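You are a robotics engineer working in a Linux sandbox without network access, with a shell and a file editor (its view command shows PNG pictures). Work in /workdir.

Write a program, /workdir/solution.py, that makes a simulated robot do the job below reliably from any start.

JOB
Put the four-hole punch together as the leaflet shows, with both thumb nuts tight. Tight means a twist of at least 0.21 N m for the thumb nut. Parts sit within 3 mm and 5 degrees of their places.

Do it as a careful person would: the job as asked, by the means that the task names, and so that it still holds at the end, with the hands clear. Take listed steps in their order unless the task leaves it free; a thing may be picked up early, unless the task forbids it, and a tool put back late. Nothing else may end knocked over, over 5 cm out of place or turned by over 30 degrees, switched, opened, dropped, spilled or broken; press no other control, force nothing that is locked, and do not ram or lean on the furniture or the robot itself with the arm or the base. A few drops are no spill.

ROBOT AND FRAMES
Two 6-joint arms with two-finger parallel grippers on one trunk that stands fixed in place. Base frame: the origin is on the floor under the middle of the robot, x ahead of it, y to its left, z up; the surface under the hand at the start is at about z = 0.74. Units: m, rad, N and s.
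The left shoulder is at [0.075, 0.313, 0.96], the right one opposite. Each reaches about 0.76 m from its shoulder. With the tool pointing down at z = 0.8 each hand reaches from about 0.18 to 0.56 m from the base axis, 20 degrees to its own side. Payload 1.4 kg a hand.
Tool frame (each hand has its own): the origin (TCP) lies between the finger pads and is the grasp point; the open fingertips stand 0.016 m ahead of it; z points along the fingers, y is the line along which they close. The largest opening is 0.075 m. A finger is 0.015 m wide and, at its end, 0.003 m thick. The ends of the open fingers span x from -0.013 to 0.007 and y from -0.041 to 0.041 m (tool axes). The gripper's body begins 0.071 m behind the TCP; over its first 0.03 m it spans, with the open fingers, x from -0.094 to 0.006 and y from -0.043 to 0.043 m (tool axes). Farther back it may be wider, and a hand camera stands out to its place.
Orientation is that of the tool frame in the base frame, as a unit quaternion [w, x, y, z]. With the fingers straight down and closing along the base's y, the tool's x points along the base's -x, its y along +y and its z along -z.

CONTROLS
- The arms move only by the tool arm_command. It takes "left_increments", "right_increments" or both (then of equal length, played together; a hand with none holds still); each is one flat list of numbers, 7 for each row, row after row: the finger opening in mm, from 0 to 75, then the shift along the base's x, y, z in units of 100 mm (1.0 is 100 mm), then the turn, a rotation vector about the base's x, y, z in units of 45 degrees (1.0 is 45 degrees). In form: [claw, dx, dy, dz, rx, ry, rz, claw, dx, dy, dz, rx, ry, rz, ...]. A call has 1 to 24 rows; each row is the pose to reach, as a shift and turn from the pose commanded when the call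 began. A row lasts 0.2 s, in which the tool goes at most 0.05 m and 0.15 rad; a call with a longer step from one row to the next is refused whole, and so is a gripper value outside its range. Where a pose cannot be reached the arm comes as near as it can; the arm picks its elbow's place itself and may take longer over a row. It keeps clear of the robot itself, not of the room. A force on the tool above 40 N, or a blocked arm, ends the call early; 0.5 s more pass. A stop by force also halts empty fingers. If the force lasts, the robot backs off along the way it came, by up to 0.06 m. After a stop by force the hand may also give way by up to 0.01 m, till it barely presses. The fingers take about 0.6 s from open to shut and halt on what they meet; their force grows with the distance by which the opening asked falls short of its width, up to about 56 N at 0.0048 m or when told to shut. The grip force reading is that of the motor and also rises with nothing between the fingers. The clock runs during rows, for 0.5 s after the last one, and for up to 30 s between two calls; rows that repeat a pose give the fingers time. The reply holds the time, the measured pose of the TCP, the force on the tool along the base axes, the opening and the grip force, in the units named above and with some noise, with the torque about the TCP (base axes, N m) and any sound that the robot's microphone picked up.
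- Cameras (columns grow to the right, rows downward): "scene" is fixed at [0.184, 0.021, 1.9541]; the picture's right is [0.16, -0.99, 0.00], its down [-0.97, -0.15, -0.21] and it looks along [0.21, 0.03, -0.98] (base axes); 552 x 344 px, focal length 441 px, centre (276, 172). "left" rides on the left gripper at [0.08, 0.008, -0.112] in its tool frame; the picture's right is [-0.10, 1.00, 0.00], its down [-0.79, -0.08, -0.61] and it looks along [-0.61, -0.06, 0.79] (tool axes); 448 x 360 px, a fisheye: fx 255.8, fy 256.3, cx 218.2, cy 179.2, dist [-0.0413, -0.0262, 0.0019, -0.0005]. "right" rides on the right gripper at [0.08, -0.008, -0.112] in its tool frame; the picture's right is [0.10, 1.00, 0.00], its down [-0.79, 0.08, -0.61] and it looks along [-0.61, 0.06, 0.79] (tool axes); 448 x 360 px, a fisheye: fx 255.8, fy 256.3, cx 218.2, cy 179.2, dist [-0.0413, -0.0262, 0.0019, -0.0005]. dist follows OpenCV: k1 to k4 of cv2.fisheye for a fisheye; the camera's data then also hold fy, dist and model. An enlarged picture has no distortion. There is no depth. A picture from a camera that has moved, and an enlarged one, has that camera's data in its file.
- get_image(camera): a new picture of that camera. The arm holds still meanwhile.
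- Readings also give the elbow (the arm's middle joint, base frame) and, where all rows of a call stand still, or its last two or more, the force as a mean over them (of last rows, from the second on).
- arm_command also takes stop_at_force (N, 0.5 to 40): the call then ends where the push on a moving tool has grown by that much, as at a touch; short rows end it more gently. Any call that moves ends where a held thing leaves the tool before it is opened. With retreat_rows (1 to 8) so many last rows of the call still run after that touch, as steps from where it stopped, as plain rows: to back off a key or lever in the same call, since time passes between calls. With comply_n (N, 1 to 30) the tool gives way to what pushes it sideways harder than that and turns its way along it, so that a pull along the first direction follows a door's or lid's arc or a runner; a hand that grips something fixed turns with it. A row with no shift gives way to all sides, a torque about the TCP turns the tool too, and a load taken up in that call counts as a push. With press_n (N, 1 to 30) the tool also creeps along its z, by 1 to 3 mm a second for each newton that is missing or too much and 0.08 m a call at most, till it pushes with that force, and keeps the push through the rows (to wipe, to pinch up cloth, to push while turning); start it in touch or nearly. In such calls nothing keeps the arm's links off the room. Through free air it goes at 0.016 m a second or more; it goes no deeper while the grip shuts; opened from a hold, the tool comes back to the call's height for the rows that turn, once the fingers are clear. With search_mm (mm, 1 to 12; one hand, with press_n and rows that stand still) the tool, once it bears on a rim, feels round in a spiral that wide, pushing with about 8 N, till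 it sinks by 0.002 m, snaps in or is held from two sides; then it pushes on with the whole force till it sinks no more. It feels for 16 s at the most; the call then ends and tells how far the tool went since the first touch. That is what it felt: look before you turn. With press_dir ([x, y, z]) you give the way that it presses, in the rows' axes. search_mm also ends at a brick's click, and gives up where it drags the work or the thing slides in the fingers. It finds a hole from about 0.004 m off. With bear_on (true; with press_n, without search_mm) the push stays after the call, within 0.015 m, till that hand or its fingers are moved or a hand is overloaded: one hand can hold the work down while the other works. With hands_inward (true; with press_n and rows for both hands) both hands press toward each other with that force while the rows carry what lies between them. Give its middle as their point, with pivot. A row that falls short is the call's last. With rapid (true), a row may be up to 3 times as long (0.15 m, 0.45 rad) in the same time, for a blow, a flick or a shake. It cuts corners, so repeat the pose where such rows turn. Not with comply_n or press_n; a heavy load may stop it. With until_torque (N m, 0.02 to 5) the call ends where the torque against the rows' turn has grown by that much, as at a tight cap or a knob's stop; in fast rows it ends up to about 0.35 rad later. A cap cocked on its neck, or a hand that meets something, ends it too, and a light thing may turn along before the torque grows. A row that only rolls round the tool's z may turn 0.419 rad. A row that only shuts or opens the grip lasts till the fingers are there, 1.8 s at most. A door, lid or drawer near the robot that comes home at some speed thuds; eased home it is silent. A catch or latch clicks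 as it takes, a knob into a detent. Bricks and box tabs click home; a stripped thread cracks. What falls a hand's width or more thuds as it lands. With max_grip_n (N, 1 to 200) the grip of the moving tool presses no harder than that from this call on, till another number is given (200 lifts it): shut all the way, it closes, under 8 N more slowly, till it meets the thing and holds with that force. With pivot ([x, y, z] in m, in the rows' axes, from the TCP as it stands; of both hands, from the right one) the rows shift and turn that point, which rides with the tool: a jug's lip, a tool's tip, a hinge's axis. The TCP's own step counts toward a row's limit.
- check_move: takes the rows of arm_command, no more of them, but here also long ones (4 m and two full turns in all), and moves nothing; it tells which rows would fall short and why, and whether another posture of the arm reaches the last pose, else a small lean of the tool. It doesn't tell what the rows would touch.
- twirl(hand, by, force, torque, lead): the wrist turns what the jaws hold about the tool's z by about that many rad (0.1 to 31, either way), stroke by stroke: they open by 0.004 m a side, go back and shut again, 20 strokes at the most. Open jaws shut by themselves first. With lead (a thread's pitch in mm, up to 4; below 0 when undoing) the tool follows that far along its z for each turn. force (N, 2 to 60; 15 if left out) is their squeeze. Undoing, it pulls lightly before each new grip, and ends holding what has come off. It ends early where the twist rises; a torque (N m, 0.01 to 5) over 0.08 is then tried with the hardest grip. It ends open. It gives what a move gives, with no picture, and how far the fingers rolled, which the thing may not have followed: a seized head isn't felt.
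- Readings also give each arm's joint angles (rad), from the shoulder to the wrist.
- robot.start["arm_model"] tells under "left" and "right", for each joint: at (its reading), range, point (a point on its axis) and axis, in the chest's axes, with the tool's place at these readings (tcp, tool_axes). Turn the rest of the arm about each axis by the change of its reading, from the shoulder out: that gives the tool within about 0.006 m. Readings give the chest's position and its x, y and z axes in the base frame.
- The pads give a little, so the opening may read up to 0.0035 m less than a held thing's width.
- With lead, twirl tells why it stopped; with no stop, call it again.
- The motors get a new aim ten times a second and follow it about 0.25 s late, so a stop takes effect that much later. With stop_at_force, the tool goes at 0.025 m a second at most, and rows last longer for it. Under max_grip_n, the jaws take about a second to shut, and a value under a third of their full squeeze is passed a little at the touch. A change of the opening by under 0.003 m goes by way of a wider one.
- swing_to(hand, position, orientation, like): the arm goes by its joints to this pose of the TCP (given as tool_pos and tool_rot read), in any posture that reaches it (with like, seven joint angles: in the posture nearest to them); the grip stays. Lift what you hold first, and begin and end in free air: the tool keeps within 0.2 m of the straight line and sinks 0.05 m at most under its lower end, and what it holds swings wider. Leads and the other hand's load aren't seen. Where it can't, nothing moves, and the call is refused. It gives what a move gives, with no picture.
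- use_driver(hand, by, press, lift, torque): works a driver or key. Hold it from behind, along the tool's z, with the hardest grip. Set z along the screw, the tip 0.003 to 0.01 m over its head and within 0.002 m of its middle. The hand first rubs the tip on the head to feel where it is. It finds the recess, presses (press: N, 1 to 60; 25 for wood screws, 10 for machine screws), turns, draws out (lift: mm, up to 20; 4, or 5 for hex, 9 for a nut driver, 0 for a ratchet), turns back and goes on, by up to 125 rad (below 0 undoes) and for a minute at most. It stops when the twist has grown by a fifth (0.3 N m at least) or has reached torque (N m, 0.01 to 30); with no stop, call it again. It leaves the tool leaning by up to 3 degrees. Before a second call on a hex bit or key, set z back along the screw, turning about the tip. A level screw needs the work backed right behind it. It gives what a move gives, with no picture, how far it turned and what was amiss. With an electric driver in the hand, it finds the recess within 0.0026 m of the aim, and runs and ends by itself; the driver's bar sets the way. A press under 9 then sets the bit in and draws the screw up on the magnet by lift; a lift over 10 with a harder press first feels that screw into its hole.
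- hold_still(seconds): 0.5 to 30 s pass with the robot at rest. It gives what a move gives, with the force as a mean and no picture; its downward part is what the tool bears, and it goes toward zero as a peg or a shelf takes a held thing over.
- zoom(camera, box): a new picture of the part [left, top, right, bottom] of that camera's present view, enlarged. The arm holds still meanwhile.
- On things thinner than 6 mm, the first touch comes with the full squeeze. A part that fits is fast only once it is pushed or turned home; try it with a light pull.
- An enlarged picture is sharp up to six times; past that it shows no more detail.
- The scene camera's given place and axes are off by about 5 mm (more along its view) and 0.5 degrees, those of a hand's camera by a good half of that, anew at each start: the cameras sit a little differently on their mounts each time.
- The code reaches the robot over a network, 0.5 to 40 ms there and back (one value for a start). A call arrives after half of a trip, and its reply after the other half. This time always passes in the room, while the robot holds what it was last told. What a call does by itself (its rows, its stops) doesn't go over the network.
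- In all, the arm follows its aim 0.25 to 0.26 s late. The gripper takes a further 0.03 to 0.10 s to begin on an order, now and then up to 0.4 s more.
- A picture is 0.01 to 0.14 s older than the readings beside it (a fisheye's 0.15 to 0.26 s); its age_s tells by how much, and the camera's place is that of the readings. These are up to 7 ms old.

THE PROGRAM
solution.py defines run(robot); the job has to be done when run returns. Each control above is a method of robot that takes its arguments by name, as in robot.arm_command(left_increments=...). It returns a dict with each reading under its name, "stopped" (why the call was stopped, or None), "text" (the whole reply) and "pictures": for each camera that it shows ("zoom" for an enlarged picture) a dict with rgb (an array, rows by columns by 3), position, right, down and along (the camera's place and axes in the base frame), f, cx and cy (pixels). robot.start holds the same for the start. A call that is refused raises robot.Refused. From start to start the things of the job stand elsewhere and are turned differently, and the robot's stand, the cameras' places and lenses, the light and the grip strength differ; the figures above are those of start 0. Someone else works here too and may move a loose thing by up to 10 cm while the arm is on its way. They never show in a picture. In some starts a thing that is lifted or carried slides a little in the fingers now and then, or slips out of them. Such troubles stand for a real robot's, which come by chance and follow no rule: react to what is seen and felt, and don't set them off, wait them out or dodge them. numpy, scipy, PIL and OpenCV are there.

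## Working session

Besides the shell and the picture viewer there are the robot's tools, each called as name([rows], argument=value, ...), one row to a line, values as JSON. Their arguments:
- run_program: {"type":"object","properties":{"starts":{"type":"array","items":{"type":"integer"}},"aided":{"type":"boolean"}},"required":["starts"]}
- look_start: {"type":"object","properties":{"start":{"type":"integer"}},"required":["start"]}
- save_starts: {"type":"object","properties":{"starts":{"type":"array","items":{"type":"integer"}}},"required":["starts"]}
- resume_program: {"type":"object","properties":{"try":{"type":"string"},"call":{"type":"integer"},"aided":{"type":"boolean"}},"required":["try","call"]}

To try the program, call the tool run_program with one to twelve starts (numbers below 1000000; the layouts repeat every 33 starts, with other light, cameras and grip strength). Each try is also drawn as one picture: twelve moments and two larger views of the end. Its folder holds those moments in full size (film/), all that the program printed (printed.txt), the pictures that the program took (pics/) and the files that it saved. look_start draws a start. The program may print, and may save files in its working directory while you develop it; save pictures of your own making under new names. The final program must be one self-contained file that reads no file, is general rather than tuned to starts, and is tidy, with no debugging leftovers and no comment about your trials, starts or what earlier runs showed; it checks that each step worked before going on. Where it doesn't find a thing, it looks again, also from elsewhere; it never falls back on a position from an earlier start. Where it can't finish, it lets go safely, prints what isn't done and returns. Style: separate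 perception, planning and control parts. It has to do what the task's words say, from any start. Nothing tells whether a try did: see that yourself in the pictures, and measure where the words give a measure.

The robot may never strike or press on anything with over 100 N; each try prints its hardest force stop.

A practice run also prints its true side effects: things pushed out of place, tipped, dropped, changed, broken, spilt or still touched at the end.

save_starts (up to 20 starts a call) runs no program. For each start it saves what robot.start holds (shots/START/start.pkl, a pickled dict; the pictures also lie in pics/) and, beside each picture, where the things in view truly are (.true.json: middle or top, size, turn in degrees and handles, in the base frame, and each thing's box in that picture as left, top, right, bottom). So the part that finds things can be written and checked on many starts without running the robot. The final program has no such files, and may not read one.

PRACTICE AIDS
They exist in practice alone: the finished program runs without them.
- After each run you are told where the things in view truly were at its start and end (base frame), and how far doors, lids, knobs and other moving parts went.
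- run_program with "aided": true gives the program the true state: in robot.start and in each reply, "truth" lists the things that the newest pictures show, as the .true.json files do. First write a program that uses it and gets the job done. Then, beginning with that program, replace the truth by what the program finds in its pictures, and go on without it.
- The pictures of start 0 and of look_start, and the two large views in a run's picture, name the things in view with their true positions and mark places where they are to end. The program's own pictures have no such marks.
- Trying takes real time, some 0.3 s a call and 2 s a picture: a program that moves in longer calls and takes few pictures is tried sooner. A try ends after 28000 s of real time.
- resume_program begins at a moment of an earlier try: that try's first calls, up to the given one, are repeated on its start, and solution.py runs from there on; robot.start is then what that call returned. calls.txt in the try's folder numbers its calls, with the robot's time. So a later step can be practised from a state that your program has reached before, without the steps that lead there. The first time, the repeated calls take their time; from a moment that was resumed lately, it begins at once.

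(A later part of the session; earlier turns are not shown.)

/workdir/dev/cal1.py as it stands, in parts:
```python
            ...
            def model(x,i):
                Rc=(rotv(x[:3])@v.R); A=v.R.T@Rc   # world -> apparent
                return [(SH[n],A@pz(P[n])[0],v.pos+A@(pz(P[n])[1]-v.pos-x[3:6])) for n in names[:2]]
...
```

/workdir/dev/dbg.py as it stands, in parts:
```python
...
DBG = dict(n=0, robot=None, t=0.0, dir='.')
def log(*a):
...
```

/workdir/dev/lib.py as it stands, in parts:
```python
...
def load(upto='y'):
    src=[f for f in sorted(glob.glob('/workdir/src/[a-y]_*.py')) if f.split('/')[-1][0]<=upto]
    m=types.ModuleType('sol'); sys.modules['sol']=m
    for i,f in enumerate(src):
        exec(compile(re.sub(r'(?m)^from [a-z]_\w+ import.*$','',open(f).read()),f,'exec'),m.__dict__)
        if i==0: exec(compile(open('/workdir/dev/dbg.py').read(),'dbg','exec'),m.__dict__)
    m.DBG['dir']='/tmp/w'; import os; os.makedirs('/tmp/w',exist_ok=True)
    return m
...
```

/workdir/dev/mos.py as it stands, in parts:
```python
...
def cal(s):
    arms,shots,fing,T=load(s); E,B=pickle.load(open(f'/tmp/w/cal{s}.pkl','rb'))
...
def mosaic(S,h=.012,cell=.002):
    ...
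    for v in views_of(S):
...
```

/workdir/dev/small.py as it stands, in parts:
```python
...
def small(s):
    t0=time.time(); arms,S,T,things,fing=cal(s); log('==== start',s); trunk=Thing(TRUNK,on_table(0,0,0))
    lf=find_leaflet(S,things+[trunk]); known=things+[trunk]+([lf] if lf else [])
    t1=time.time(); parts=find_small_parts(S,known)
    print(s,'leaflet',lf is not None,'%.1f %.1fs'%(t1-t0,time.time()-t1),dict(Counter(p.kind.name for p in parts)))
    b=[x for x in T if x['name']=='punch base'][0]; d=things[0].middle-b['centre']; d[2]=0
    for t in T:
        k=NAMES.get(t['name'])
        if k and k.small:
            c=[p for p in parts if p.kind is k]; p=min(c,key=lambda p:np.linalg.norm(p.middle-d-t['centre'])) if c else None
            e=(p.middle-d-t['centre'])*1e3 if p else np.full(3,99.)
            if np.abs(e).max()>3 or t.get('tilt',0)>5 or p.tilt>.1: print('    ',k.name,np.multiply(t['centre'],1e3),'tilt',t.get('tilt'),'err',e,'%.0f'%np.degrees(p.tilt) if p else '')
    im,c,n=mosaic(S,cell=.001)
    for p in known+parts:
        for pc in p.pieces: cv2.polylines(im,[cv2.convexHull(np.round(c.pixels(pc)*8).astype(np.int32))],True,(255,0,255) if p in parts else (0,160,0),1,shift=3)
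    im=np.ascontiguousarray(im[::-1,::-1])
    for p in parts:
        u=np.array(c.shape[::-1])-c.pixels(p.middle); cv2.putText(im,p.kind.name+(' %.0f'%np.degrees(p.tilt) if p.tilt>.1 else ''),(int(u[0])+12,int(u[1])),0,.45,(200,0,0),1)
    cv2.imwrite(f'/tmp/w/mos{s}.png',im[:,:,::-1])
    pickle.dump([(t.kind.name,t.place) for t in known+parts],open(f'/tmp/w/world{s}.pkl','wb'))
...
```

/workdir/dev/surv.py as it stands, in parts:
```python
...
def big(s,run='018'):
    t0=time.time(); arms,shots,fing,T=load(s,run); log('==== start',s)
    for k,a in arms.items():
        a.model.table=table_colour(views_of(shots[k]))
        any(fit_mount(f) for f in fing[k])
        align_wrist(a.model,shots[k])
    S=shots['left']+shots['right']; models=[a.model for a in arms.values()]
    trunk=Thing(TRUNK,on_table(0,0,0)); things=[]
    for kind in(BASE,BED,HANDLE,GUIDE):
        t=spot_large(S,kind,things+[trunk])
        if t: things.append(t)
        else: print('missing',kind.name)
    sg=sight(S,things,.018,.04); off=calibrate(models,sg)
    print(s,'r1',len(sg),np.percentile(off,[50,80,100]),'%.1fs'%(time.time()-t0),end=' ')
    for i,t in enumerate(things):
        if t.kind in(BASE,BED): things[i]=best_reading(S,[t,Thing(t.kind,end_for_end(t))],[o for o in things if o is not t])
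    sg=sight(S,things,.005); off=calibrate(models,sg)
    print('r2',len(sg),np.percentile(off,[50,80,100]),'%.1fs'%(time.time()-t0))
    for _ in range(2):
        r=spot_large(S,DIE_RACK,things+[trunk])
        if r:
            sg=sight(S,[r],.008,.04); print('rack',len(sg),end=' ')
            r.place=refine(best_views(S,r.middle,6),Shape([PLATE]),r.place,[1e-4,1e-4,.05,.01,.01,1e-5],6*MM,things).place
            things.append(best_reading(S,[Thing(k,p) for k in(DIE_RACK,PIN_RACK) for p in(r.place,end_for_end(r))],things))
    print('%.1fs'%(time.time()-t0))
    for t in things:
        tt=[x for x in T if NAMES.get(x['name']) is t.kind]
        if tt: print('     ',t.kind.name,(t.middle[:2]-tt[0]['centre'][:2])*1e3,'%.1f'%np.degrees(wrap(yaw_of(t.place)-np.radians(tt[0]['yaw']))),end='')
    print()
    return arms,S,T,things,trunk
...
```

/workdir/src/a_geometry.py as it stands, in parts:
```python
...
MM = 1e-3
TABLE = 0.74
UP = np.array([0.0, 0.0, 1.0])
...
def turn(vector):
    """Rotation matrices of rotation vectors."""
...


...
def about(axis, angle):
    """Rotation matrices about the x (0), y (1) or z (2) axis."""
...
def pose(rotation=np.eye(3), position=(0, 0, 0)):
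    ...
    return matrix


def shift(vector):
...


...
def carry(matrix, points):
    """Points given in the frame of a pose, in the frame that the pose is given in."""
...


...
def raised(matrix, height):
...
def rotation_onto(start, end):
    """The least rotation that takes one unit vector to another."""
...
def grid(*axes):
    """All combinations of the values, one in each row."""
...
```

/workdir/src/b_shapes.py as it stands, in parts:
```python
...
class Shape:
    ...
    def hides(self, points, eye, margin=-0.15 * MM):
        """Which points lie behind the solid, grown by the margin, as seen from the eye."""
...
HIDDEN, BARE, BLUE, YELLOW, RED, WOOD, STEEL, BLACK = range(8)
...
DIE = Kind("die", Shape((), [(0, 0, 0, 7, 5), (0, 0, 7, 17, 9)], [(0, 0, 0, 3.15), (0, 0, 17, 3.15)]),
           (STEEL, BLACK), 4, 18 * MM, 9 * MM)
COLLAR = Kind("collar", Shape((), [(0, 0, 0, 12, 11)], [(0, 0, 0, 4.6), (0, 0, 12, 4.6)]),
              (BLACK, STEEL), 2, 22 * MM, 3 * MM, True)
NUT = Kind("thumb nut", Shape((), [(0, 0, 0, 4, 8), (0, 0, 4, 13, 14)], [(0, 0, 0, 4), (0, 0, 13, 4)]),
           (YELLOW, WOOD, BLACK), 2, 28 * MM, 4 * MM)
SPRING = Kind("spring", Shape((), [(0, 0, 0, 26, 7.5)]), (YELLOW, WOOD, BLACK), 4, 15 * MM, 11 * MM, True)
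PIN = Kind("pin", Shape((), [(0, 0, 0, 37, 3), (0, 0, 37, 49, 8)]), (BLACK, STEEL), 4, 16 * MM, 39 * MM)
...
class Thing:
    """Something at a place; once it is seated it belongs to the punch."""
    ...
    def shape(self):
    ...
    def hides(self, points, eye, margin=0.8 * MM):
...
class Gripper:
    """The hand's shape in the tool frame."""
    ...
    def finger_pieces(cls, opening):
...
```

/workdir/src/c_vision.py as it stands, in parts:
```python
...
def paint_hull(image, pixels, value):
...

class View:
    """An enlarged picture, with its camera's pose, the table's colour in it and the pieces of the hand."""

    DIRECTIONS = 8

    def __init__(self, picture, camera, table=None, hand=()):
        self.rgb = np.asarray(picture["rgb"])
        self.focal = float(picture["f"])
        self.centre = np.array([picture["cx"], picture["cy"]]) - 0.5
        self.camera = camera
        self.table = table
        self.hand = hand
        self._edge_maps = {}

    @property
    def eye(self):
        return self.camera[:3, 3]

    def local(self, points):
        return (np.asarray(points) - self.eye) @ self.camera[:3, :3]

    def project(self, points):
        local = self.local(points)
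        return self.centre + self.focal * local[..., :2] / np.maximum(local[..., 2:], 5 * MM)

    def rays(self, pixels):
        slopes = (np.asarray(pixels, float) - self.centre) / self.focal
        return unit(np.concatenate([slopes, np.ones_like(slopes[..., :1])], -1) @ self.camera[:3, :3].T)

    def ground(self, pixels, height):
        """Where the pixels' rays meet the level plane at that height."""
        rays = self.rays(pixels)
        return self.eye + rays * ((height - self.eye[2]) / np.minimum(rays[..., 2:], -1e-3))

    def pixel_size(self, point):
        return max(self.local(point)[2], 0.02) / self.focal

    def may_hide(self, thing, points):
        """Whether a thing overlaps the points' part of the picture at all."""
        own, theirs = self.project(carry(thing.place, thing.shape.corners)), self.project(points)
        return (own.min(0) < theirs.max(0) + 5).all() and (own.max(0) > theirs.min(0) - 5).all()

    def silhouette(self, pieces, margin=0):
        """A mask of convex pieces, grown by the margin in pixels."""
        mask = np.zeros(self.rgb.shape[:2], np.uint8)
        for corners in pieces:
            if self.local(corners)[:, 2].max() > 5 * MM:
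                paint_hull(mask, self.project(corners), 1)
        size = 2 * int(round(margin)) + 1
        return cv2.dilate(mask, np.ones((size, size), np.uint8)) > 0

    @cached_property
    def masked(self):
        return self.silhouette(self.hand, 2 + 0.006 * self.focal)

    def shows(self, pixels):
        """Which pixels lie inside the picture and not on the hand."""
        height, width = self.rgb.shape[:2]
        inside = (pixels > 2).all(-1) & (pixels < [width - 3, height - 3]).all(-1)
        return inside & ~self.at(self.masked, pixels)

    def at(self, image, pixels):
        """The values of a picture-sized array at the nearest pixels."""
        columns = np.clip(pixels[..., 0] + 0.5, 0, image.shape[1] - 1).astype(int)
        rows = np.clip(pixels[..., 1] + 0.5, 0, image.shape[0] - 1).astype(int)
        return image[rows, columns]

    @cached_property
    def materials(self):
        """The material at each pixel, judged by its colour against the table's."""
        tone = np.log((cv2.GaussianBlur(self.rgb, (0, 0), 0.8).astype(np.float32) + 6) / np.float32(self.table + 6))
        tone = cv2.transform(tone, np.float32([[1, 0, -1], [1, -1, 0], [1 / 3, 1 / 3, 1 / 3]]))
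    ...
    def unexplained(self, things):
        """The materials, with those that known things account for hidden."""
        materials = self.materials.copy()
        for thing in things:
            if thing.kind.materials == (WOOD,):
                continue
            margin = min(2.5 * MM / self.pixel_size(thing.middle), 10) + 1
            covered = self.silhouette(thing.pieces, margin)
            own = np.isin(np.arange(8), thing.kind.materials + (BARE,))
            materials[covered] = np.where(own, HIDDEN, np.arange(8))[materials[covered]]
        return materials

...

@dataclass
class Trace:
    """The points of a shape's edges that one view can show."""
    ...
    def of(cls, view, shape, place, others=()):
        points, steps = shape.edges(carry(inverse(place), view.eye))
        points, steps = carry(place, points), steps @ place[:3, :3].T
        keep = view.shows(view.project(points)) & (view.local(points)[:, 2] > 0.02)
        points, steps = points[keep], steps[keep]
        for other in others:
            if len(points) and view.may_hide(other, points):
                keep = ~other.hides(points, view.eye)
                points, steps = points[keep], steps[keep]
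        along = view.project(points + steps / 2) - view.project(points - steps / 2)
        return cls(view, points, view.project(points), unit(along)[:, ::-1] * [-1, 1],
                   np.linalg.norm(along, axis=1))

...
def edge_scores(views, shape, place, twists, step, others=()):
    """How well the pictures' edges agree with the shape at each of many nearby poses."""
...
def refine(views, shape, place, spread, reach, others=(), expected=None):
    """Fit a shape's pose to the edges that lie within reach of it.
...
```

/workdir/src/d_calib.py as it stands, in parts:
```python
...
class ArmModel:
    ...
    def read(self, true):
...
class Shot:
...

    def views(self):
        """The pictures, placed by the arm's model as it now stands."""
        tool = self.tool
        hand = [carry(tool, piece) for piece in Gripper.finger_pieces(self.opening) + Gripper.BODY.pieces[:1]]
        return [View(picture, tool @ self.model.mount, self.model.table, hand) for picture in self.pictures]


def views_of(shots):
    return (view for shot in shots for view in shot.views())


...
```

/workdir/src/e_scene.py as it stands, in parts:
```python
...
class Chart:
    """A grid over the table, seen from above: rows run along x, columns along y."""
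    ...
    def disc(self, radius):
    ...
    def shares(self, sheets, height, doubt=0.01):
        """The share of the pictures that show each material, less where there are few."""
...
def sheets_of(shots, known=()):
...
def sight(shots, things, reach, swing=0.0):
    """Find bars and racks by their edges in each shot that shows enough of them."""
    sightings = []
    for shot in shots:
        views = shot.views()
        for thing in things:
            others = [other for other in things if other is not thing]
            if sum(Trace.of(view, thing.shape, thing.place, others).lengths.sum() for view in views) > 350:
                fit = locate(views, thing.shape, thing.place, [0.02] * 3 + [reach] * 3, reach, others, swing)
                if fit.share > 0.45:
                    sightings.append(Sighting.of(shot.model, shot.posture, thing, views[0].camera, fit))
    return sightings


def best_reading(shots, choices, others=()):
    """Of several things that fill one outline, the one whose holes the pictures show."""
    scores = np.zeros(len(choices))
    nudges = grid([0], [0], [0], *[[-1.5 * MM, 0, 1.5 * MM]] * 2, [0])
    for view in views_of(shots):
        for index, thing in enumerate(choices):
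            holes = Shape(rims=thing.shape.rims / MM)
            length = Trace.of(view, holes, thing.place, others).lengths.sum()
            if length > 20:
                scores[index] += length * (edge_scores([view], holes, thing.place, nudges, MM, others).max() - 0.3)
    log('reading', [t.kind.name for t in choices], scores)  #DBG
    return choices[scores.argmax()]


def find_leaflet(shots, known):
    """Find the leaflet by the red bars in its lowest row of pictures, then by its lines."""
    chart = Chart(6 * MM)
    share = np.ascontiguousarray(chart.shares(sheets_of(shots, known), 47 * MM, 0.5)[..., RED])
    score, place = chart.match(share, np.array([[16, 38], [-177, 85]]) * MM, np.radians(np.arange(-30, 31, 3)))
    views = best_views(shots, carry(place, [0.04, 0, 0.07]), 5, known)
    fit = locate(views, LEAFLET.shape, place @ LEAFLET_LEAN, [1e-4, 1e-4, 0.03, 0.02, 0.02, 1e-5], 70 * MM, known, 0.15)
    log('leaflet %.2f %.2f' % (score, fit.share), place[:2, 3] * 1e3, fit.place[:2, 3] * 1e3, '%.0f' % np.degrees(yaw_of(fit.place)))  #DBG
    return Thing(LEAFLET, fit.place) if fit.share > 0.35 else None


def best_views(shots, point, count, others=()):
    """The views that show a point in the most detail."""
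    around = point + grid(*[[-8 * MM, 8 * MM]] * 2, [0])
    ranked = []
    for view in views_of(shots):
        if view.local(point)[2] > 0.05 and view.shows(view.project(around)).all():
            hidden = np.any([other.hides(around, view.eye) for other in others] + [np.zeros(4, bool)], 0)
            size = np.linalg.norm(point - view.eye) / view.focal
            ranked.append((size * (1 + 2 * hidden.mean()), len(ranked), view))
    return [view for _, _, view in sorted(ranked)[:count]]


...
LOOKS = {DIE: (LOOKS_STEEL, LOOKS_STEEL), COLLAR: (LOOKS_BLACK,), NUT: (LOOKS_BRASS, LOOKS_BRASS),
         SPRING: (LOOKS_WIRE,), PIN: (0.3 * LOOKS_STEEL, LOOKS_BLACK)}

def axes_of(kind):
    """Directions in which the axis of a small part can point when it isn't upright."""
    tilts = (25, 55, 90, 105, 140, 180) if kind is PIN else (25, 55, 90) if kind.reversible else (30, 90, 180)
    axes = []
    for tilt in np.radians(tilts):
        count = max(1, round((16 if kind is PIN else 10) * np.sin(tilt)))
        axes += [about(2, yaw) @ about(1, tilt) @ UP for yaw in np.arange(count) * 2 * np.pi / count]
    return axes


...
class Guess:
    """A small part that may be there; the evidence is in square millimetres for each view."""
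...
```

```bash
cat /tmp/w/a.txt /tmp/w/b.txt; wc -l /tmp/w/log.txt; head -70 /tmp/w/log.txt | cut -c7-170
```

```text
268 /tmp/w/log.txt
   0    0 ==== start 11
   1    0 ==== start 0
   3    0 leaflet 0.38 0.68 [ 736. -170.] [ 720.6 -173.5] 4
   3    0 leaflet 0.36 0.61 [724. 106.] [704.9 103.6] -5
  10    0 blob 0.88 [583. 328.   6.] 4 OK collar t0 382 c0.67 e0.56 | collar t3 342 c0.63 e0.55 | collar t2 342 c0.63 e0.55
  11    0 blob 0.85 [ 661. -401.    6.] 4 OK pin t180 154 c0.45 e0.57 | pin t96 32 c0.40 e0.31 | die t180 -30 c0.00 e0.46
  16    0 blob 0.81 [325. 151.   6.] 4 OK collar t0 401 c0.67 e0.69 | collar t4 392 c0.68 e0.70 | collar t17 363 c0.68 e0.63
  16    0 blob 0.84 [385. 496.  12.] 4 OK collar t0 466 c0.74 e0.70 | collar t3 463 c0.76 e0.71 | collar t3 459 c0.76 e0.71
  19    0 blob 0.80 [ 640. -329.    6.] 4 OK thumb nut t0 729 c0.90 e0.73 | thumb nut t180 635 c0.90 e0.59 | thumb nut t48 596 c0.82 e0.58
  19    0 blob 0.82 [475. 346.  12.] 4 OK spring t0 276 c0.71 e0.55 | spring t26 230 c0.61 e0.33 | spring t18 219 c0.61 e0.47
  22    0 blob 0.75 [ 724. -524.    6.] 4 OK thumb nut t0 711 c0.90 e0.71 | thumb nut t180 640 c0.89 e0.61 | thumb nut t51 604 c0.72 e0.61
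  23    0 blob 0.81 [ 436. -290.   12.] 4 OK thumb nut t0 645 c0.82 e0.64 | thumb nut t24 567 c0.86 e0.58 | thumb nut t16 553 c0.74 e0.55
  27    0 blob 0.73 [ 484. -614.   50.] 4 -- pin t0 155 c0.28 e0.60 | pin t19 115 c0.28 e0.56 | pin t22 113 c0.34 e0.53
  28    0 blob 0.81 [691. 508.   6.] 4 OK collar t0 431 c0.72 e0.67 | collar t45 335 c0.69 e0.57 | collar t19 285 c0.61 e0.51
  30    0 blob 0.72 [406. 145.   6.] 4 OK spring t0 280 c0.75 e0.55 | spring t23 222 c0.64 e0.43 | spring t25 208 c0.65 e0.54
  31    0 blob 0.81 [340.  85.   6.] 4 OK thumb nut t0 736 c0.88 e0.70 | thumb nut t35 625 c0.93 e0.55 | thumb nut t180 613 c0.85 e0.54
  33    0 blob 0.71 [313.  22.  12.] 4 OK die t0 186 c0.52 e0.51 | die t12 159 c0.51 e0.49 | die t24 145 c0.53 e0.43
  34    0 blob 0.78 [526. 505.  12.] 4 OK spring t0 291 c0.74 e0.64 | spring t6 245 c0.65 e0.53 | spring t25 201 c0.56 e0.37
  36    0 blob 0.70 [322. 286.  12.] 4 OK spring t0 318 c0.67 e0.51 | spring t26 251 c0.58 e0.47 | spring t56 246 c0.54 e0.41
  37    0 blob 0.77 [592. 160.   6.] 4 OK spring t0 306 c0.67 e0.56 | spring t30 236 c0.52 e0.41 | spring t62 228 c0.55 e0.33
  39    0 blob 0.69 [373. -92.  12.] 4 OK die t0 195 c0.51 e0.54 | die t26 155 c0.55 e0.48 | die t22 154 c0.55 e0.46
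  40    0 blob 0.73 [385. 385.  23.] 4 OK die t0 161 c0.38 e0.58 | die t14 133 c0.38 e0.54 | die t27 106 c0.43 e0.46
  43    0 blob 0.67 [289. -50.  12.] 4 OK die t0 189 c0.50 e0.53 | die t25 157 c0.54 e0.46 | die t19 133 c0.48 e0.43
  43    0 blob 0.73 [304. 421.  17.] 4 OK die t0 234 c0.57 e0.55 | die t13 213 c0.57 e0.54 | die t8 198 c0.55 e0.51
  45    0 blob 0.66 [703. 151.   6.] 4 OK spring t0 234 c0.49 e0.52 | spring t48 194 c0.50 e0.37 | spring t21 192 c0.45 e0.41
  46    0 blob 0.70 [643. 112.  12.] 4 OK spring t0 305 c0.62 e0.57 | spring t88 268 c0.57 e0.43 | spring t92 266 c0.57 e0.42
  49    0 blob 0.66 [742. 133.  17.] 4 OK spring t0 254 c0.52 e0.51 | spring t29 229 c0.53 e0.41 | spring t22 224 c0.51 e0.41
  53    0 blob 0.69 [ 490. -266.   17.] 4 -- collar t0 209 c0.53 e0.31 | collar t17 188 c0.53 e0.30 | collar t46 178 c0.51 e0.29
  55    0 blob 0.66 [ 748. -449.   31.] 4 OK pin t54 205 c0.60 e0.56 | pin t53 202 c0.60 e0.55 | pin t0 191 c0.42 e0.54
  59    0 blob 0.67 [ 493. -473.   43.] 4 OK pin t0 201 c0.44 e0.60 | pin t20 141 c0.53 e0.46 | pin t20 126 c0.53 e0.44
  62    0 blob 0.65 [ 670. -395.   43.] 4 OK pin t0 152 c0.32 e0.55 | pin t25 88 c0.37 e0.43 | pin t92 86 c0.43 e0.38
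  62    0 blob 0.65 [589. 121.  17.] 4 OK die t0 125 c0.34 e0.49 | die t29 80 c0.38 e0.40 | die t25 76 c0.33 e0.42
  65    0 blob 0.63 [676. 256.  12.] 4 OK die t0 118 c0.34 e0.48 | die t29 88 c0.37 e0.43 | die t29 77 c0.36 e0.43
  68    0 blob 0.59 [337. 298.   6.] 4 -- pin t92 -20 c0.07 e0.43 | collar t33 -24 c0.08 e0.38 | pin t89 -33 c0.09 e0.40
  72    0 blob 0.62 [ 355. -191.   43.] 4 -- pin t0 146 c0.25 e0.60 | pin t16 106 c0.31 e0.51 | pin t21 69 c0.29 e0.45
  74    0 blob 0.54 [ 559. -380.   23.] 4 OK pin t93 46 c0.34 e0.43 | pin t103 39 c0.33 e0.43 | pin t93 14 c0.18 e0.44
  74    0 blob 0.54 [157. 694.   6.] 2 OK spring t91 474 c0.87 e0.47 | spring t84 449 c0.82 e0.46 | spring t95 394 c0.78 e0.35
  80    0 blob 0.54 [ 487. -236.   43.] 4 -- pin t87 -126 c0.05 e0.25 | collar t28 -130 c0.02 e0.20 | collar t0 -135 c0.03 e0.12
  80    0 blob 0.46 [ 226. -377.   17.] 4 -- collar t57 308 c0.88 e0.22 | collar t0 307 c0.84 e0.10 | collar t37 291 c0.82 e0.14
  83    0 blob 0.46 [184. 103.  12.] 4 -- collar t0 89 c0.49 e0.06 | collar t32 80 c0.48 e0.05 | collar t24 76 c0.48 e0.06
  86    0 blob 0.52 [415. 295.  12.] 4 -- collar t0 22 c0.09 e0.44 | collar t22 -12 c0.08 e0.40 | die t0 -18 c0.01 e0.45
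  87    0 blob 0.46 [196. 283.  50.] 4 -- collar t0 148 c0.53 e0.08 | die t0 133 c0.71 e0.08 | collar t20 132 c0.53 e0.08
  89    0 blob 0.51 [ 418. -260.   50.] 4 -- spring t0 -35 c-0.01 e0.20 | spring t89 -41 c-0.00 e0.26 | spring t88 -42 c-0.00 e0.25
  93    0 blob 0.45 [184. -11.  23.] 4 -- collar t29 85 c0.44 e0.07 | collar t47 82 c0.44 e0.07 | collar t52 76 c0.45 e0.08
  95    0 blob 0.50 [574. 295.  12.] 4 -- collar t0 9 c0.10 e0.38 | collar t23 -12 c0.11 e0.36 | collar t25 -22 c0.11 e0.33
  97    0 blob 0.45 [ 184. -152.   12.] 4 -- collar t0 88 c0.45 e0.07 | collar t25 63 c0.43 e0.09 | collar t29 60 c0.41 e0.06
  99    0 blob 0.50 [454. 316.  50.] 4 -- spring t0 -35 c-0.00 e0.16 | spring t93 -47 c-0.00 e0.19 | spring t92 -49 c-0.00 e0.17
 101    0 blob 0.44 [772.   4.  23.] 4 -- collar t23 42 c0.10 e0.53 | die t27 15 c0.01 e0.57 | collar t0 6 c0.08 e0.40
 105    0 blob 0.48 [781. -47.   6.] 4 -- collar t24 55 c0.16 e0.48 | pin t91 47 c0.17 e0.49 | pin t105 30 c0.18 e0.46
 106    0 blob 0.44 [760.  16.  31.] 4 -- collar t24 31 c0.11 e0.49 | collar t0 20 c0.08 e0.44 | collar t24 8 c0.11 e0.44
 110    0 blob 0.48 [766. -68.  17.] 4 -- collar t24 29 c0.17 e0.42 | collar t0 0 c0.12 e0.34 | pin t87 -10 c0.20 e0.35
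 112    0 blob 0.44 [316. 103.  17.] 4 -- collar t57 -78 c0.00 e0.34 | die t99 -83 c-0.01 e0.34 | die t89 -105 c0.00 e0.28
 113    0 blob 0.48 [184.  97.  17.] 4 -- collar t0 74 c0.47 e0.04 | collar t12 48 c0.43 e0.06 | collar t29 42 c0.39 e0.06
 115    0 blob 0.44 [460. 694.   6.] 4 OK spring t102 377 c0.85 e0.31 | spring t104 359 c0.84 e0.28 | spring t100 336 c0.78 e0.13
 118    0 blob 0.44 [541. 694.   6.] 4 OK spring t90 320 c0.77 e0.28 | spring t91 317 c0.77 e0.28 | spring t96 309 c0.75 e0.24
 120    0 blob 0.46 [ 487. -221.   50.] 4 -- pin t93 -107 c-0.06 e0.35 | pin t90 -108 c0.01 e0.31 | pin t107 -140 c-0.10 e0.31
 124    0 blob 0.45 [478. 292.  43.] 4 -- spring t0 -32 c0.00 e0.18 | spring t89 -40 c0.00 e0.25 | spring t90 -40 c0.00 e0.25
 124    0 blob 0.43 [778.  -8.  17.] 4 -- collar t22 42 c0.09 e0.53 | die t26 21 c0.01 e0.58 | collar t0 4 c0.09 e0.40
 128    0 blob 0.45 [ 445. -236.   43.] 4 -- spring t0 -41 c0.00 e0.09 | spring t95 -46 c-0.00 e0.20 | spring t97 -47 c-0.00 e0.20
 131    0 blob 0.43 [517.  94.   6.] 4 -- die t0 15 c0.01 e0.53 | collar t0 3 c0.04 e0.46 | die t40 -13 c0.01 e0.50
 132    0 blob 0.45 [ 181. -356.    6.] 4 -- die t104 148 c0.77 e0.06 | die t91 147 c0.76 e0.13 | die t103 140 c0.76 e0.04
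 134    0 blob 0.43 [436. 694.   6.] 4 OK spring t93 270 c0.67 e0.18 | spring t87 266 c0.65 e0.29 | spring t88 253 c0.66 e0.16
 137    0 blob 0.43 [409. 109.  31.] 4 -- spring t97 -33 c0.00 e0.32 | spring t0 -34 c-0.01 e0.20 | spring t91 -35 c0.00 e0.30
 139    0 blob 0.44 [ 232. -338.    6.] 4 -- collar t0 293 c0.75 e0.11 | collar t54 263 c0.77 e0.17 | collar t24 248 c0.70 e0.12
 140    0 blob 0.43 [ 604. -362.   43.] 4 -- spring t0 -97 c-0.13 e0.13 | spring t90 -102 c-0.11 e0.14 | spring t23 -103 c-0.12 e0.10
 142    0 blob 0.44 [ 187. -134.   43.] 4 -- die t45 13 c0.47 e0.09 | die t31 11 c0.52 e0.03 | die t33 9 c0.52 e0.04
 145    0 blob 0.44 [184. 175.   6.] 4 -- die t0 231 c0.89 e0.07 | die t84 220 c0.93 e0.05 | die t180 213 c0.93 e0.06
 146    0 blob 0.42 [313. 115.  12.] 4 -- pin t95 -87 c0.00 e0.36 | die t94 -92 c-0.00 e0.31 | die t93 -102 c0.00 e0.28
 149    0 blob 0.42 [184. 178.  17.] 4 -- die t0 190 c0.81 e0.05 | die t90 181 c0.85 e0.11 | die t105 179 c0.86 e0.07
 151    0 blob 0.44 [187.  79.  31.] 4 -- collar t27 45 c0.44 e0.07 | collar t50 33 c0.40 e0.05 | collar t0 32 c0.39 e0.05
```

```bash
kill -- -$(cat /tmp/bash_jobs.1000/fc50ac3988e0/pid); cd /workdir/dev; export OMP_NUM_THREADS=1; python3 - <<'EOF'
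from mos import *
ims=[]
for s in (0,2,7,10,11,16,17,18):
    arms,S,T,things,fing=cal(s); im,c,n=mosaic(S,cell=.002); ims.append(im[::-1,::-1]); print(s,[a.model.table for a in arms.values()])
cv2.imwrite('/tmp/w/all.png',np.vstack([np.hstack(ims[i:i+2]) for i in range(0,8,2)])[:,:,::-1])
EOF
```

```text
0 [array([175., 175., 161.]), array([164., 161., 141.])]
2 [array([175., 175., 157.]), array([153., 149., 132.])]
7 [array([179., 177., 157.]), array([162., 159., 141.])]
10 [array([193., 169., 144.]), array([179., 166., 145.])]
11 [array([197., 190., 161.]), array([244., 232., 199.])]
16 [array([216., 208., 186.]), array([205., 194., 170.])]
17 [array([164., 151., 128.]), array([151., 140., 114.])]
18 [array([162., 155., 131.]), array([158., 151., 127.])]
```

View /tmp/w/all.png

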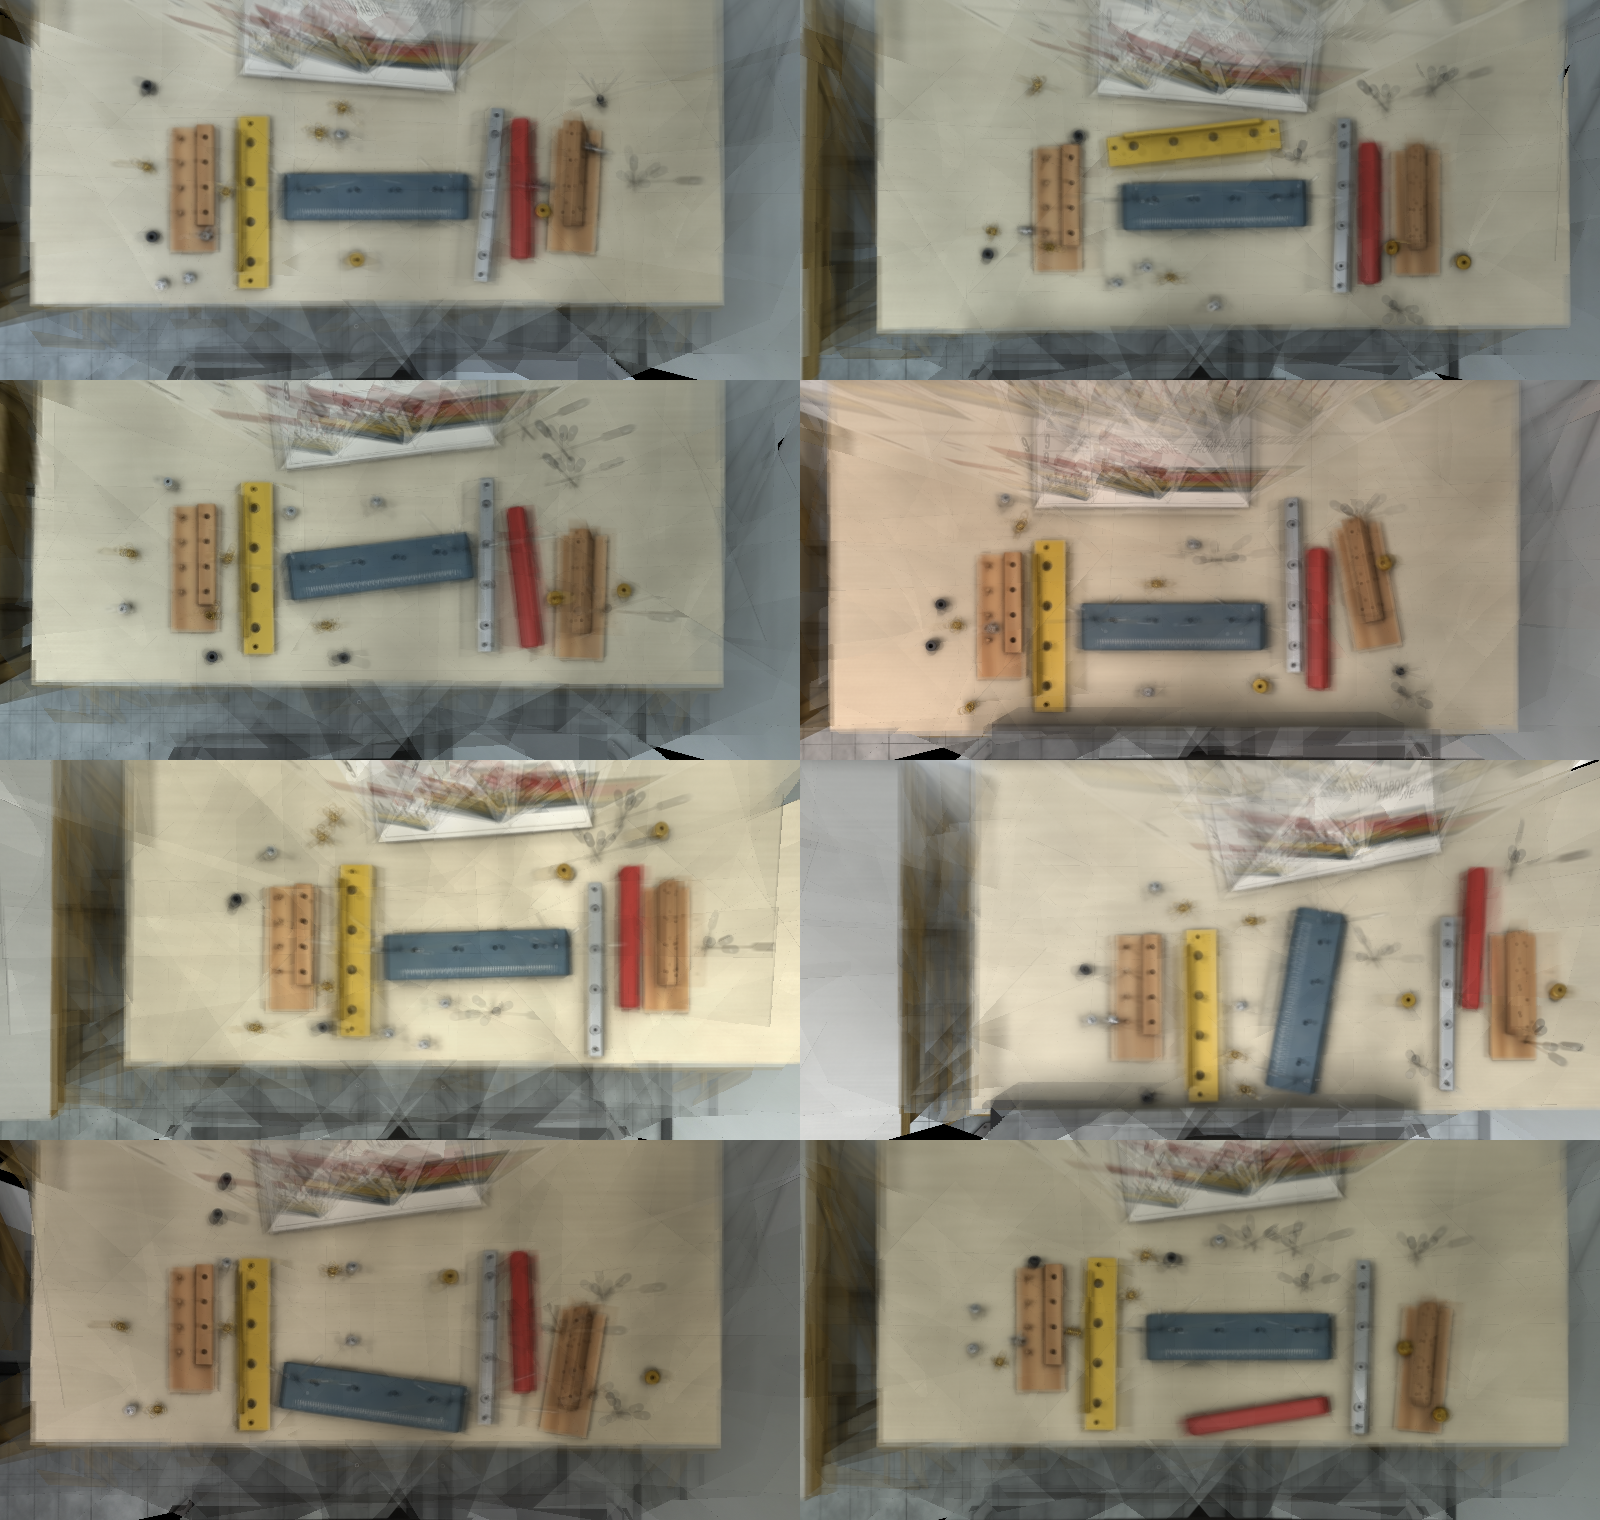

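```bash
cd /workdir && python3 - <<'EOF'
p='src/c_vision.py'; s=open(p).read()
old=s[s.index('class View:'):s.index('    @property\n    def eye')]
new='''class View:
    """An enlarged picture with its camera's pose, the table's colour in it and a mask of the hand."""

    DIRECTIONS = 8

    def __init__(self, picture, camera, table=None, hand=()):
        self.rgb = np.asarray(picture["rgb"])
        self.focal = float(picture["f"])
        self.centre = np.array([picture["cx"], picture["cy"]]) - 0.5
        self.camera = camera
        self.table = table
        self.masked = self.silhouette(hand, 2 + 0.006 * self.focal)
        self._edge_maps = {}

    def crop(self, points, margin):
        """The part of the view within a margin, in metres, around some points."""
        pixels, size = self.project(points), np.array(self.rgb.shape[1::-1])
        spare = margin / self.pixel_size(np.mean(points, 0)) + 8
        low = np.clip(pixels.min(0) - spare, 0, size - 32).astype(int)
        high = np.clip(pixels.max(0) + spare, low + 32, size).astype(int)
        window = np.s_[low[1]:high[1], low[0]:high[0]]
        cx, cy = self.centre - low + 0.5
        part = View(dict(rgb=self.rgb[window], f=self.focal, cx=cx, cy=cy), self.camera, self.table)
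        part.masked = self.masked[window]
        if self.table is not None:
            part.materials = self.materials[window]
        return part

'''
s=s.replace(old,new)
s=s.replace('''    @cached_property
    def masked(self):
        return self.silhouette(self.hand, 2 + 0.006 * self.focal)

''','')
s=s.replace('''    def may_hide(self, thing, points):
        """Whether a thing overlaps the points' part of the picture at all."""
        own, theirs = self.project(carry(thing.place, thing.shape.corners)), self.project(points)
        return (own.min(0) < theirs.max(0) + 5).all() and (own.max(0) > theirs.min(0) - 5).all()
''','''    def takes_in(self, thing):
        """Whether some of a thing may lie in the picture."""
        pixels = self.project(thing.bounds)
        return (pixels.min(0) < self.rgb.shape[1::-1]).all() and (pixels.max(0) > 0).all()
''')
s=s.replace("if len(points) and view.may_hide(other, points):","if len(points) and view.takes_in(other):")
s=s.replace("            if thing.kind.materials == (WOOD,):\n","            if thing.kind.materials == (WOOD,) or not self.takes_in(thing):\n")
open(p,'w').write(s)

p='src/b_shapes.py'; s=open(p).read()
s=s.replace('''    @cached_property
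    def middle(self):
        return (self.corners.min(0) + self.corners.max(0)) / 2
''','''    @cached_property
    def bounds(self):
        return grid(*zip(self.corners.min(0), self.corners.max(0)))

    @cached_property
    def middle(self):
        return self.bounds.mean(0)
''')
s=s.replace('''    @property
    def pieces(self):
        return [carry''','''    @property
    def bounds(self):
        return carry(self.place, self.shape.bounds)

    @property
    def corners(self):
        return carry(self.place, self.shape.corners)

    @property
    def pieces(self):
        return [carry''')
open(p,'w').write(s)

p='src/d_calib.py'; s=open(p).read()
old=s[s.index('    def views(self):'):s.index('def views_of')]
new='''    @cached_property
    def _views(self):
        hand = Gripper.finger_pieces(self.opening) + Gripper.BODY.pieces[:1]
        return [View(picture, self.model.mount, hand=hand) for picture in self.pictures]

    def views(self):
        """The pictures, placed by the arm's model as it now stands."""
        for view in self._views:
            view.camera, view.table = self.tool @ self.model.mount, self.model.table
        return self._views


'''
s=s.replace(old,new)
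s=s.replace("    return (view for shot in shots for view in shot.views())","    return [view for shot in shots for view in shot.views()]")
open(p,'w').write(s)

p='src/e_scene.py'; s=open(p).read()
s=s.replace('''        views = shot.views()
        for thing in things:
            others = [other for other in things if other is not thing]
''','''        for thing in things:
            views = [view.crop(thing.bounds, reach + 0.2 * swing) for view in shot.views() if view.takes_in(thing)]
            others = [other for other in things if other is not thing]
''')
s=s.replace('''    for view in views_of(shots):
        for index, thing in enumerate(choices):
''','''    for view in views_of(shots):
        view = view.crop(choices[0].bounds, 5 * MM)
        for index, thing in enumerate(choices):
''')
s=s.replace("views = best_views(shots, carry(place, [0.04, 0, 0.07]), 5, known)","views = best_views(shots, carry(place, [0.04, 0, 0.07]), 0.35, 5, known)")
s=s.replace('''def best_views(shots, point, count, others=()):
    """The views that show a point in the most detail."""''','''def best_views(shots, point, radius, count, others=()):
    """The views that show a point in the most detail, cropped to a radius around it."""''')
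s=s.replace('''            hidden = np.any([other.hides(around, view.eye) for other in others] + [np.zeros(4, bool)], 0)
''','''            hidden = np.zeros(len(around), bool)
            for other in others:
                if np.linalg.norm(other.middle - point) < 0.25:
                    hidden |= other.hides(around, view.eye)
''')
s=s.replace("    return [view for _, _, view in sorted(ranked)[:count]]","    return [view.crop([point], radius) for _, _, view in sorted(ranked)[:count]]")
old=s[s.index('    @property\n    def convincing'):]
new='''    def passes(self, limits):
        least_colour, least_edges = limits[self.thing.kind]
        return self.colour > least_colour and self.edges > least_edges


class Inspection:
    """Weighs what a few views show at one spot against the known kinds of small part."""

    OUTLINE_WEIGHTS = {DIE: 400, COLLAR: 400, NUT: 500, SPRING: 100, PIN: 500}
    PLAUSIBLE = {DIE: (0.12, 0.4), COLLAR: (0.35, 0.42), NUT: (0.5, 0.42), SPRING: (0.3, 0.3), PIN: (0.18, 0.45)}
    CLEAR = {DIE: (0.3, 0.47), COLLAR: (0.55, 0.55), NUT: (0.7, 0.6), SPRING: (0.5, 0.5), PIN: (0.22, 0.53)}

    def __init__(self, views, others):
        self.views = views
        self.others = [other for other in others if any(view.takes_in(other) for view in views)]
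        self.materials = [view.unexplained(self.others) for view in views]

    def colours(self, thing, shifts):
        """The evidence of the colours for a thing at each shift, and the most that it could be."""
        total, most = np.zeros(len(shifts)), 1e-9
        pieces, middle = thing.pieces, thing.middle
        for view, materials in zip(self.views, self.materials):
            step = 1.5 * MM / view.pixel_size(middle)
            corner = view.project(middle) - 32 * step
            canvas = np.zeros((65, 65), np.uint8)
            for index in np.argsort([-np.linalg.norm(piece.mean(0) - view.eye) for piece in pieces]):
                paint_hull(canvas, (view.project(pieces[index]) - corner) / step, int(index) + 1)
            rows, columns = np.nonzero(cv2.erode(canvas, np.ones((2, 2), np.uint8)))
            looks = np.array(LOOKS[thing.kind])[canvas[rows, columns] - 1]
            moves = view.project(middle + shifts) - view.project(middle)
            pixels = np.float32(corner + (np.c_[columns, rows] - 0.5) * step) + np.float32(moves[:, None])
            seen = cv2.remap(materials, pixels, None, cv2.INTER_NEAREST, borderValue=HIDDEN)
            total += looks[np.arange(len(rows)), seen].sum(1)
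            most += looks.max(1).sum()
        return total * 1.5 ** 2 / len(self.views), most * 1.5 ** 2 / len(self.views)

    def weigh(self, thing, shifts, step):
        """The best of some shifts for a thing, which has to rest on the table or just above it."""
        lowest = thing.corners[:, 2].min() + shifts[:, 2] - TABLE
        evidence, most = self.colours(thing, shifts)
        edges = edge_scores(self.views, thing.shape, thing.place, np.c_[0 * shifts, shifts], step, self.others)
        score = (evidence + self.OUTLINE_WEIGHTS[thing.kind] * (edges - 0.5)
                 - 1500 * np.maximum(lowest, 0) - 50000 * np.maximum(-lowest - 1.5 * MM, 0))
        best = score.argmax()
        return Guess(Thing(thing.kind, shift(shifts[best]) @ thing.place), score[best], evidence[best] / most,
                     edges[best])

    def polish(self, guess, tilt):
        """Fit a guess to the edges; the tilt is how freely its axis may turn."""
        thing = guess.thing
        fit = refine(self.views, thing.shape, thing.place, [tilt] * 3 + [0.002, 0.002, 0.001], 2 * MM, self.others)
        return self.weigh(Thing(thing.kind, fit.place), np.zeros((1, 3)), MM)

    def with_axis(self, kind, axis, point):
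        """The best guess for a part whose bulk lies near a point."""
        bottom, top = kind.shape.cylinders[-1, 2:4]
        place = pose(rotation_onto(UP, axis), point) @ shift([0, 0, -(bottom + top) / 2])
        clear = carry(place, kind.shape.corners)[:, 2].min() - TABLE
        steps = np.arange(-3, 4) * 2.2 * MM
        heights = np.arange(4) * 2.5 * MM + (clear - 6 * MM if clear > 9 * MM and abs(axis[2]) < 0.99 else 0)
        return self.weigh(Thing(kind, raised(place, -clear)), grid(steps, steps, heights), 1.5 * MM)

    def identify(self, point, kinds):
        """The most likely small part near a point; None if nothing fits."""
        guesses = [self.polish(self.with_axis(kind, axis, point), 0.01)
                   for kind in kinds for axis in ([UP] if kind.reversible else [UP, -UP])]
        best = max(guesses, key=lambda guess: guess.evidence)
        if best.colour > 0.05 and best.edges > 0.25 and not best.passes(self.CLEAR):
            tipped = [self.with_axis(kind, axis, point) for kind in kinds for axis in tipped_axes(kind)]
            for guess in sorted(tipped, key=lambda guess: -guess.evidence)[:4]:
                guess = self.polish(self.polish(guess, 0.2), 0.2)
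                guess.evidence -= 20
                guesses.append(guess)
        self.ranking = sorted(guesses, key=lambda guess: -guess.evidence)  #DBG
        best = max(guesses, key=lambda guess: guess.evidence)
        return best if best.passes(self.PLAUSIBLE) else None


def blobs(shots, known):
    """Points where the pictures agree on a small patch that nothing known accounts for.

    Each comes with its clearness and the kinds of part that have its colour, the clearest first.
    """
    chart, sheets, found = Chart(3 * MM), sheets_of(shots, known), []
    heights = np.array([6, 12, 17, 23, 31, 43, 50]) * MM
    palettes = ((STEEL, (DIE, COLLAR)), (BLACK, (COLLAR, PIN, DIE)), (YELLOW, (NUT, SPRING)))
    core, ring = chart.disc(6.5 * MM), chart.disc(27 * MM) - np.pad(chart.disc(18 * MM), 3)
    kernel = np.float32(np.pad(core, 7) / core.sum() - 1.6 * ring / ring.sum())
    layers = [chart.shares(sheets, height, 1.0) for height in heights]
    for material, kinds in palettes:
        stack = np.array([cv2.filter2D(layer[..., material], -1, kernel) for layer in layers])
        response = stack.max(0)
        for index in np.flatnonzero((response > 0.2) & (response == cv2.dilate(response, chart.disc(12 * MM)))):
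            height = heights[stack.reshape(len(heights), -1)[:, index].argmax()]
            found.append((response.flat[index], np.r_[chart.point(index), TABLE + height], kinds))
    return sorted(found, key=lambda blob: -blob[0])


def find_small_parts(shots, known, wanted):
    """The small parts that the shots show besides the known things; wanted counts them by kind."""
    parts, wanted, misses = [], dict(wanted), 0
    for clearness, point, kinds in blobs(shots, known):
        kinds = [kind for kind in kinds if wanted.get(kind)]
        if not kinds or any(part.hides(point[None], point + MM * UP, 5 * MM)[0] for part in parts):
            continue
        views = best_views(shots, point, 55 * MM, 4, known + parts)
        inspection = Inspection(views, known + parts)
        guess = inspection.identify(point, kinds) if len(views) > 1 else None
        if len(views) > 1: log('blob %.2f' % clearness, (point - TABLE * UP) * 1e3, len(views), 'OK' if guess else '--', ' | '.join('%s t%.0f %.0f c%.2f e%.2f' % (g.thing.kind.name, np.degrees(g.thing.tilt), g.evidence, g.colour, g.edges) for g in inspection.ranking[:3]))  #DBG
        if guess:
            parts.append(guess.thing)
            wanted[guess.thing.kind] -= 1
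        misses += guess is None
        if misses > 25:
            break
    return parts
'''
s=s.replace(old,new)
old=s[s.index('def axes_of'):s.index('@dataclass\nclass Guess')]
new='''def tipped_axes(kind):
    """Directions in which the axis of a small part can point when it leans or lies."""
    tilts = {PIN: (25, 55, 98, 140), DIE: (25, 90), NUT: (25, 110)}.get(kind, (25, 90))
    axes = []
    for tilt in np.radians(tilts):
        count = round((16 if kind is PIN else 10) * np.sin(tilt))
        axes += [about(2, yaw) @ about(1, tilt) @ UP for yaw in np.arange(count) * 2 * np.pi / count]
    return axes


'''
s=s.replace(old,new)
open(p,'w').write(s)
EOF
sed -i 's/best_views(S,r.middle,6)/best_views(S,r.middle,.15,6)/' dev/surv.py; sed -i 's/parts=find_small_parts(S,known)/parts=find_small_parts(S,known,{k:k.count for k in SMALL_PARTS})/' dev/small.py
cat > dev/par.sh <<'EOF'
#!/bin/bash
# par.sh script starts... : runs each start in own process, two at a time, separate logs
export OMP_NUM_THREADS=1; S=$1; shift
printf '%s\n' "$@" | xargs -P2 -I{} sh -c "rm -rf /tmp/w/{}; mkdir -p /tmp/w/{}; WDIR=/tmp/w/{} timeout 500 python3 /workdir/dev/$S {} > /tmp/w/{}/out.txt 2>&1"
for s in "$@"; do cat /tmp/w/$s/out.txt; done
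EOF
chmod +x dev/par.sh; sed -i "s#m.DBG\['dir'\]='/tmp/w'; import os;#import os; m.DBG['dir']=os.environ.get('WDIR','/tmp/w');#" dev/lib.py; dev/par.sh small.py 0 2 7 10 11 16 17 18
```

```text
0 leaflet True 1.9 17.5s {'pin': 2, 'collar': 2, 'thumb nut': 2, 'spring': 4, 'die': 4}
     die [292. 477. 748.] tilt 0 err [-3.3  0.7  2.9] 0
     pin [ 560. -395.  750.] tilt 73 err [-68.2 -71.3  14.5] 0
     pin [ 482. -279.  755.] tilt 57 err [   9.8 -187.3    9.5] 0
     spring [643. 116. 753.] tilt 0 err [-4.9  3.   4.6] 0
     pin [ 662. -398.  764.] tilt 180 err [ 2.4 -0.4 -1.1] 180
2 leaflet True 1.9 16.5s {'collar': 2, 'thumb nut': 2, 'spring': 4, 'pin': 4, 'die': 3}
     spring [400. 413. 753.] tilt 0 err [-4.3  0.6  0.4] 0
     pin [ 676. -468.  764.] tilt 0 err [ 16.3 -11.7   4.1] 53
     spring [368. 299. 759.] tilt 0 err [-3.9 -1.9 -2.5] 0
     die [401. 342. 749.] tilt 90 err [-106.7 -178.9    1.7] 0
     spring [306.  58. 753.] tilt 0 err [-0.3 -3.7  0. ] 0
     collar [356. 421. 746.] tilt 0 err [-5.  -0.5 -0.3] 0
7 leaflet True 1.8 17.6s {'collar': 2, 'spring': 4, 'thumb nut': 1, 'pin': 3, 'die': 4}
     pin [ 762. -244.  764.] tilt 0 err [-6.6  1.5  0.8] 0
     pin [ 399. -399.  770.] tilt 0 err [260.9  62.1  -7.4] 0
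10 leaflet True 1.9 15.0s {'collar': 2, 'thumb nut': 2, 'spring': 4, 'pin': 2, 'die': 3}
     pin [ 579. -323.  764.] tilt 0 err [-80.1 285.4   0.6] 0
     die [529.   8. 748.] tilt 0 err [-294.6   91.3    0.8] 0
     pin [ 275. -404.  764.] tilt 180 err [-47.1 -10.3  -0.3] 0
11 leaflet True 1.9 11.7s {'collar': 2, 'thumb nut': 2, 'pin': 4, 'die': 4, 'spring': 4}
     spring [324. 286. 753.] tilt 0 err [ 0.2  3.1 -0.6] 0
     die [314.  21. 748.] tilt 0 err [2.4 1.  3.5] 0
     collar [581. 323. 746.] tilt 0 err [0.8 5.4 0.8] 0
16 leaflet True 1.9 19.7s {'collar': 2, 'thumb nut': 2, 'spring': 4, 'pin': 3, 'die': 3}
     die [337. 167. 750.] tilt 99 err [ 1.1 44.4 -2.2] 0
     die [604.  83. 748.] tilt 0 err [-1.5  0.5  3.4] 0
     spring [ 537. -110.  753.] tilt 0 err [-2.  -1.4  4.9] 0
     pin [ 294. -657.  770.] tilt 0 err [-44.  216.9  -5.8] 0
17 leaflet True 2.6 18.4s {'collar': 2, 'thumb nut': 2, 'spring': 4, 'pin': 2, 'die': 3}
     die [612. 347. 748.] tilt 0 err [  -5.5 -254.2   -0.2] 0
     pin [ 352. -377.  770.] tilt 0 err [-38.4 -59.6  -4.5] 0
     pin [ 477. -324.  770.] tilt 0 err [ 70.8 -82.   -5.2] 0
18 leaflet True 1.9 23.6s {'thumb nut': 2, 'collar': 2, 'spring': 3, 'pin': 4, 'die': 3}
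     spring [548. 135. 753.] tilt 0 err [ 1.4  3.3 -0.4] 0
     die [520. 445. 748.] tilt 0 err [ 0.4  3.  -0.3] 0
     spring [476. 250. 747.] tilt 90 err [  73.4 -111.7    5.6] 0
     pin [ 650. -106.  764.] tilt 0 err [14.2  4.5  6.9] 54
     die [441. 450. 748.] tilt 0 err [0.7 3.5 0.1] 0
     die [455. 359. 754.] tilt 0 err [-13.3  94.5  -5.9] 0
     collar [617. 328. 750.] tilt 23 err [-1.7  3.7 -0.1] 25
```

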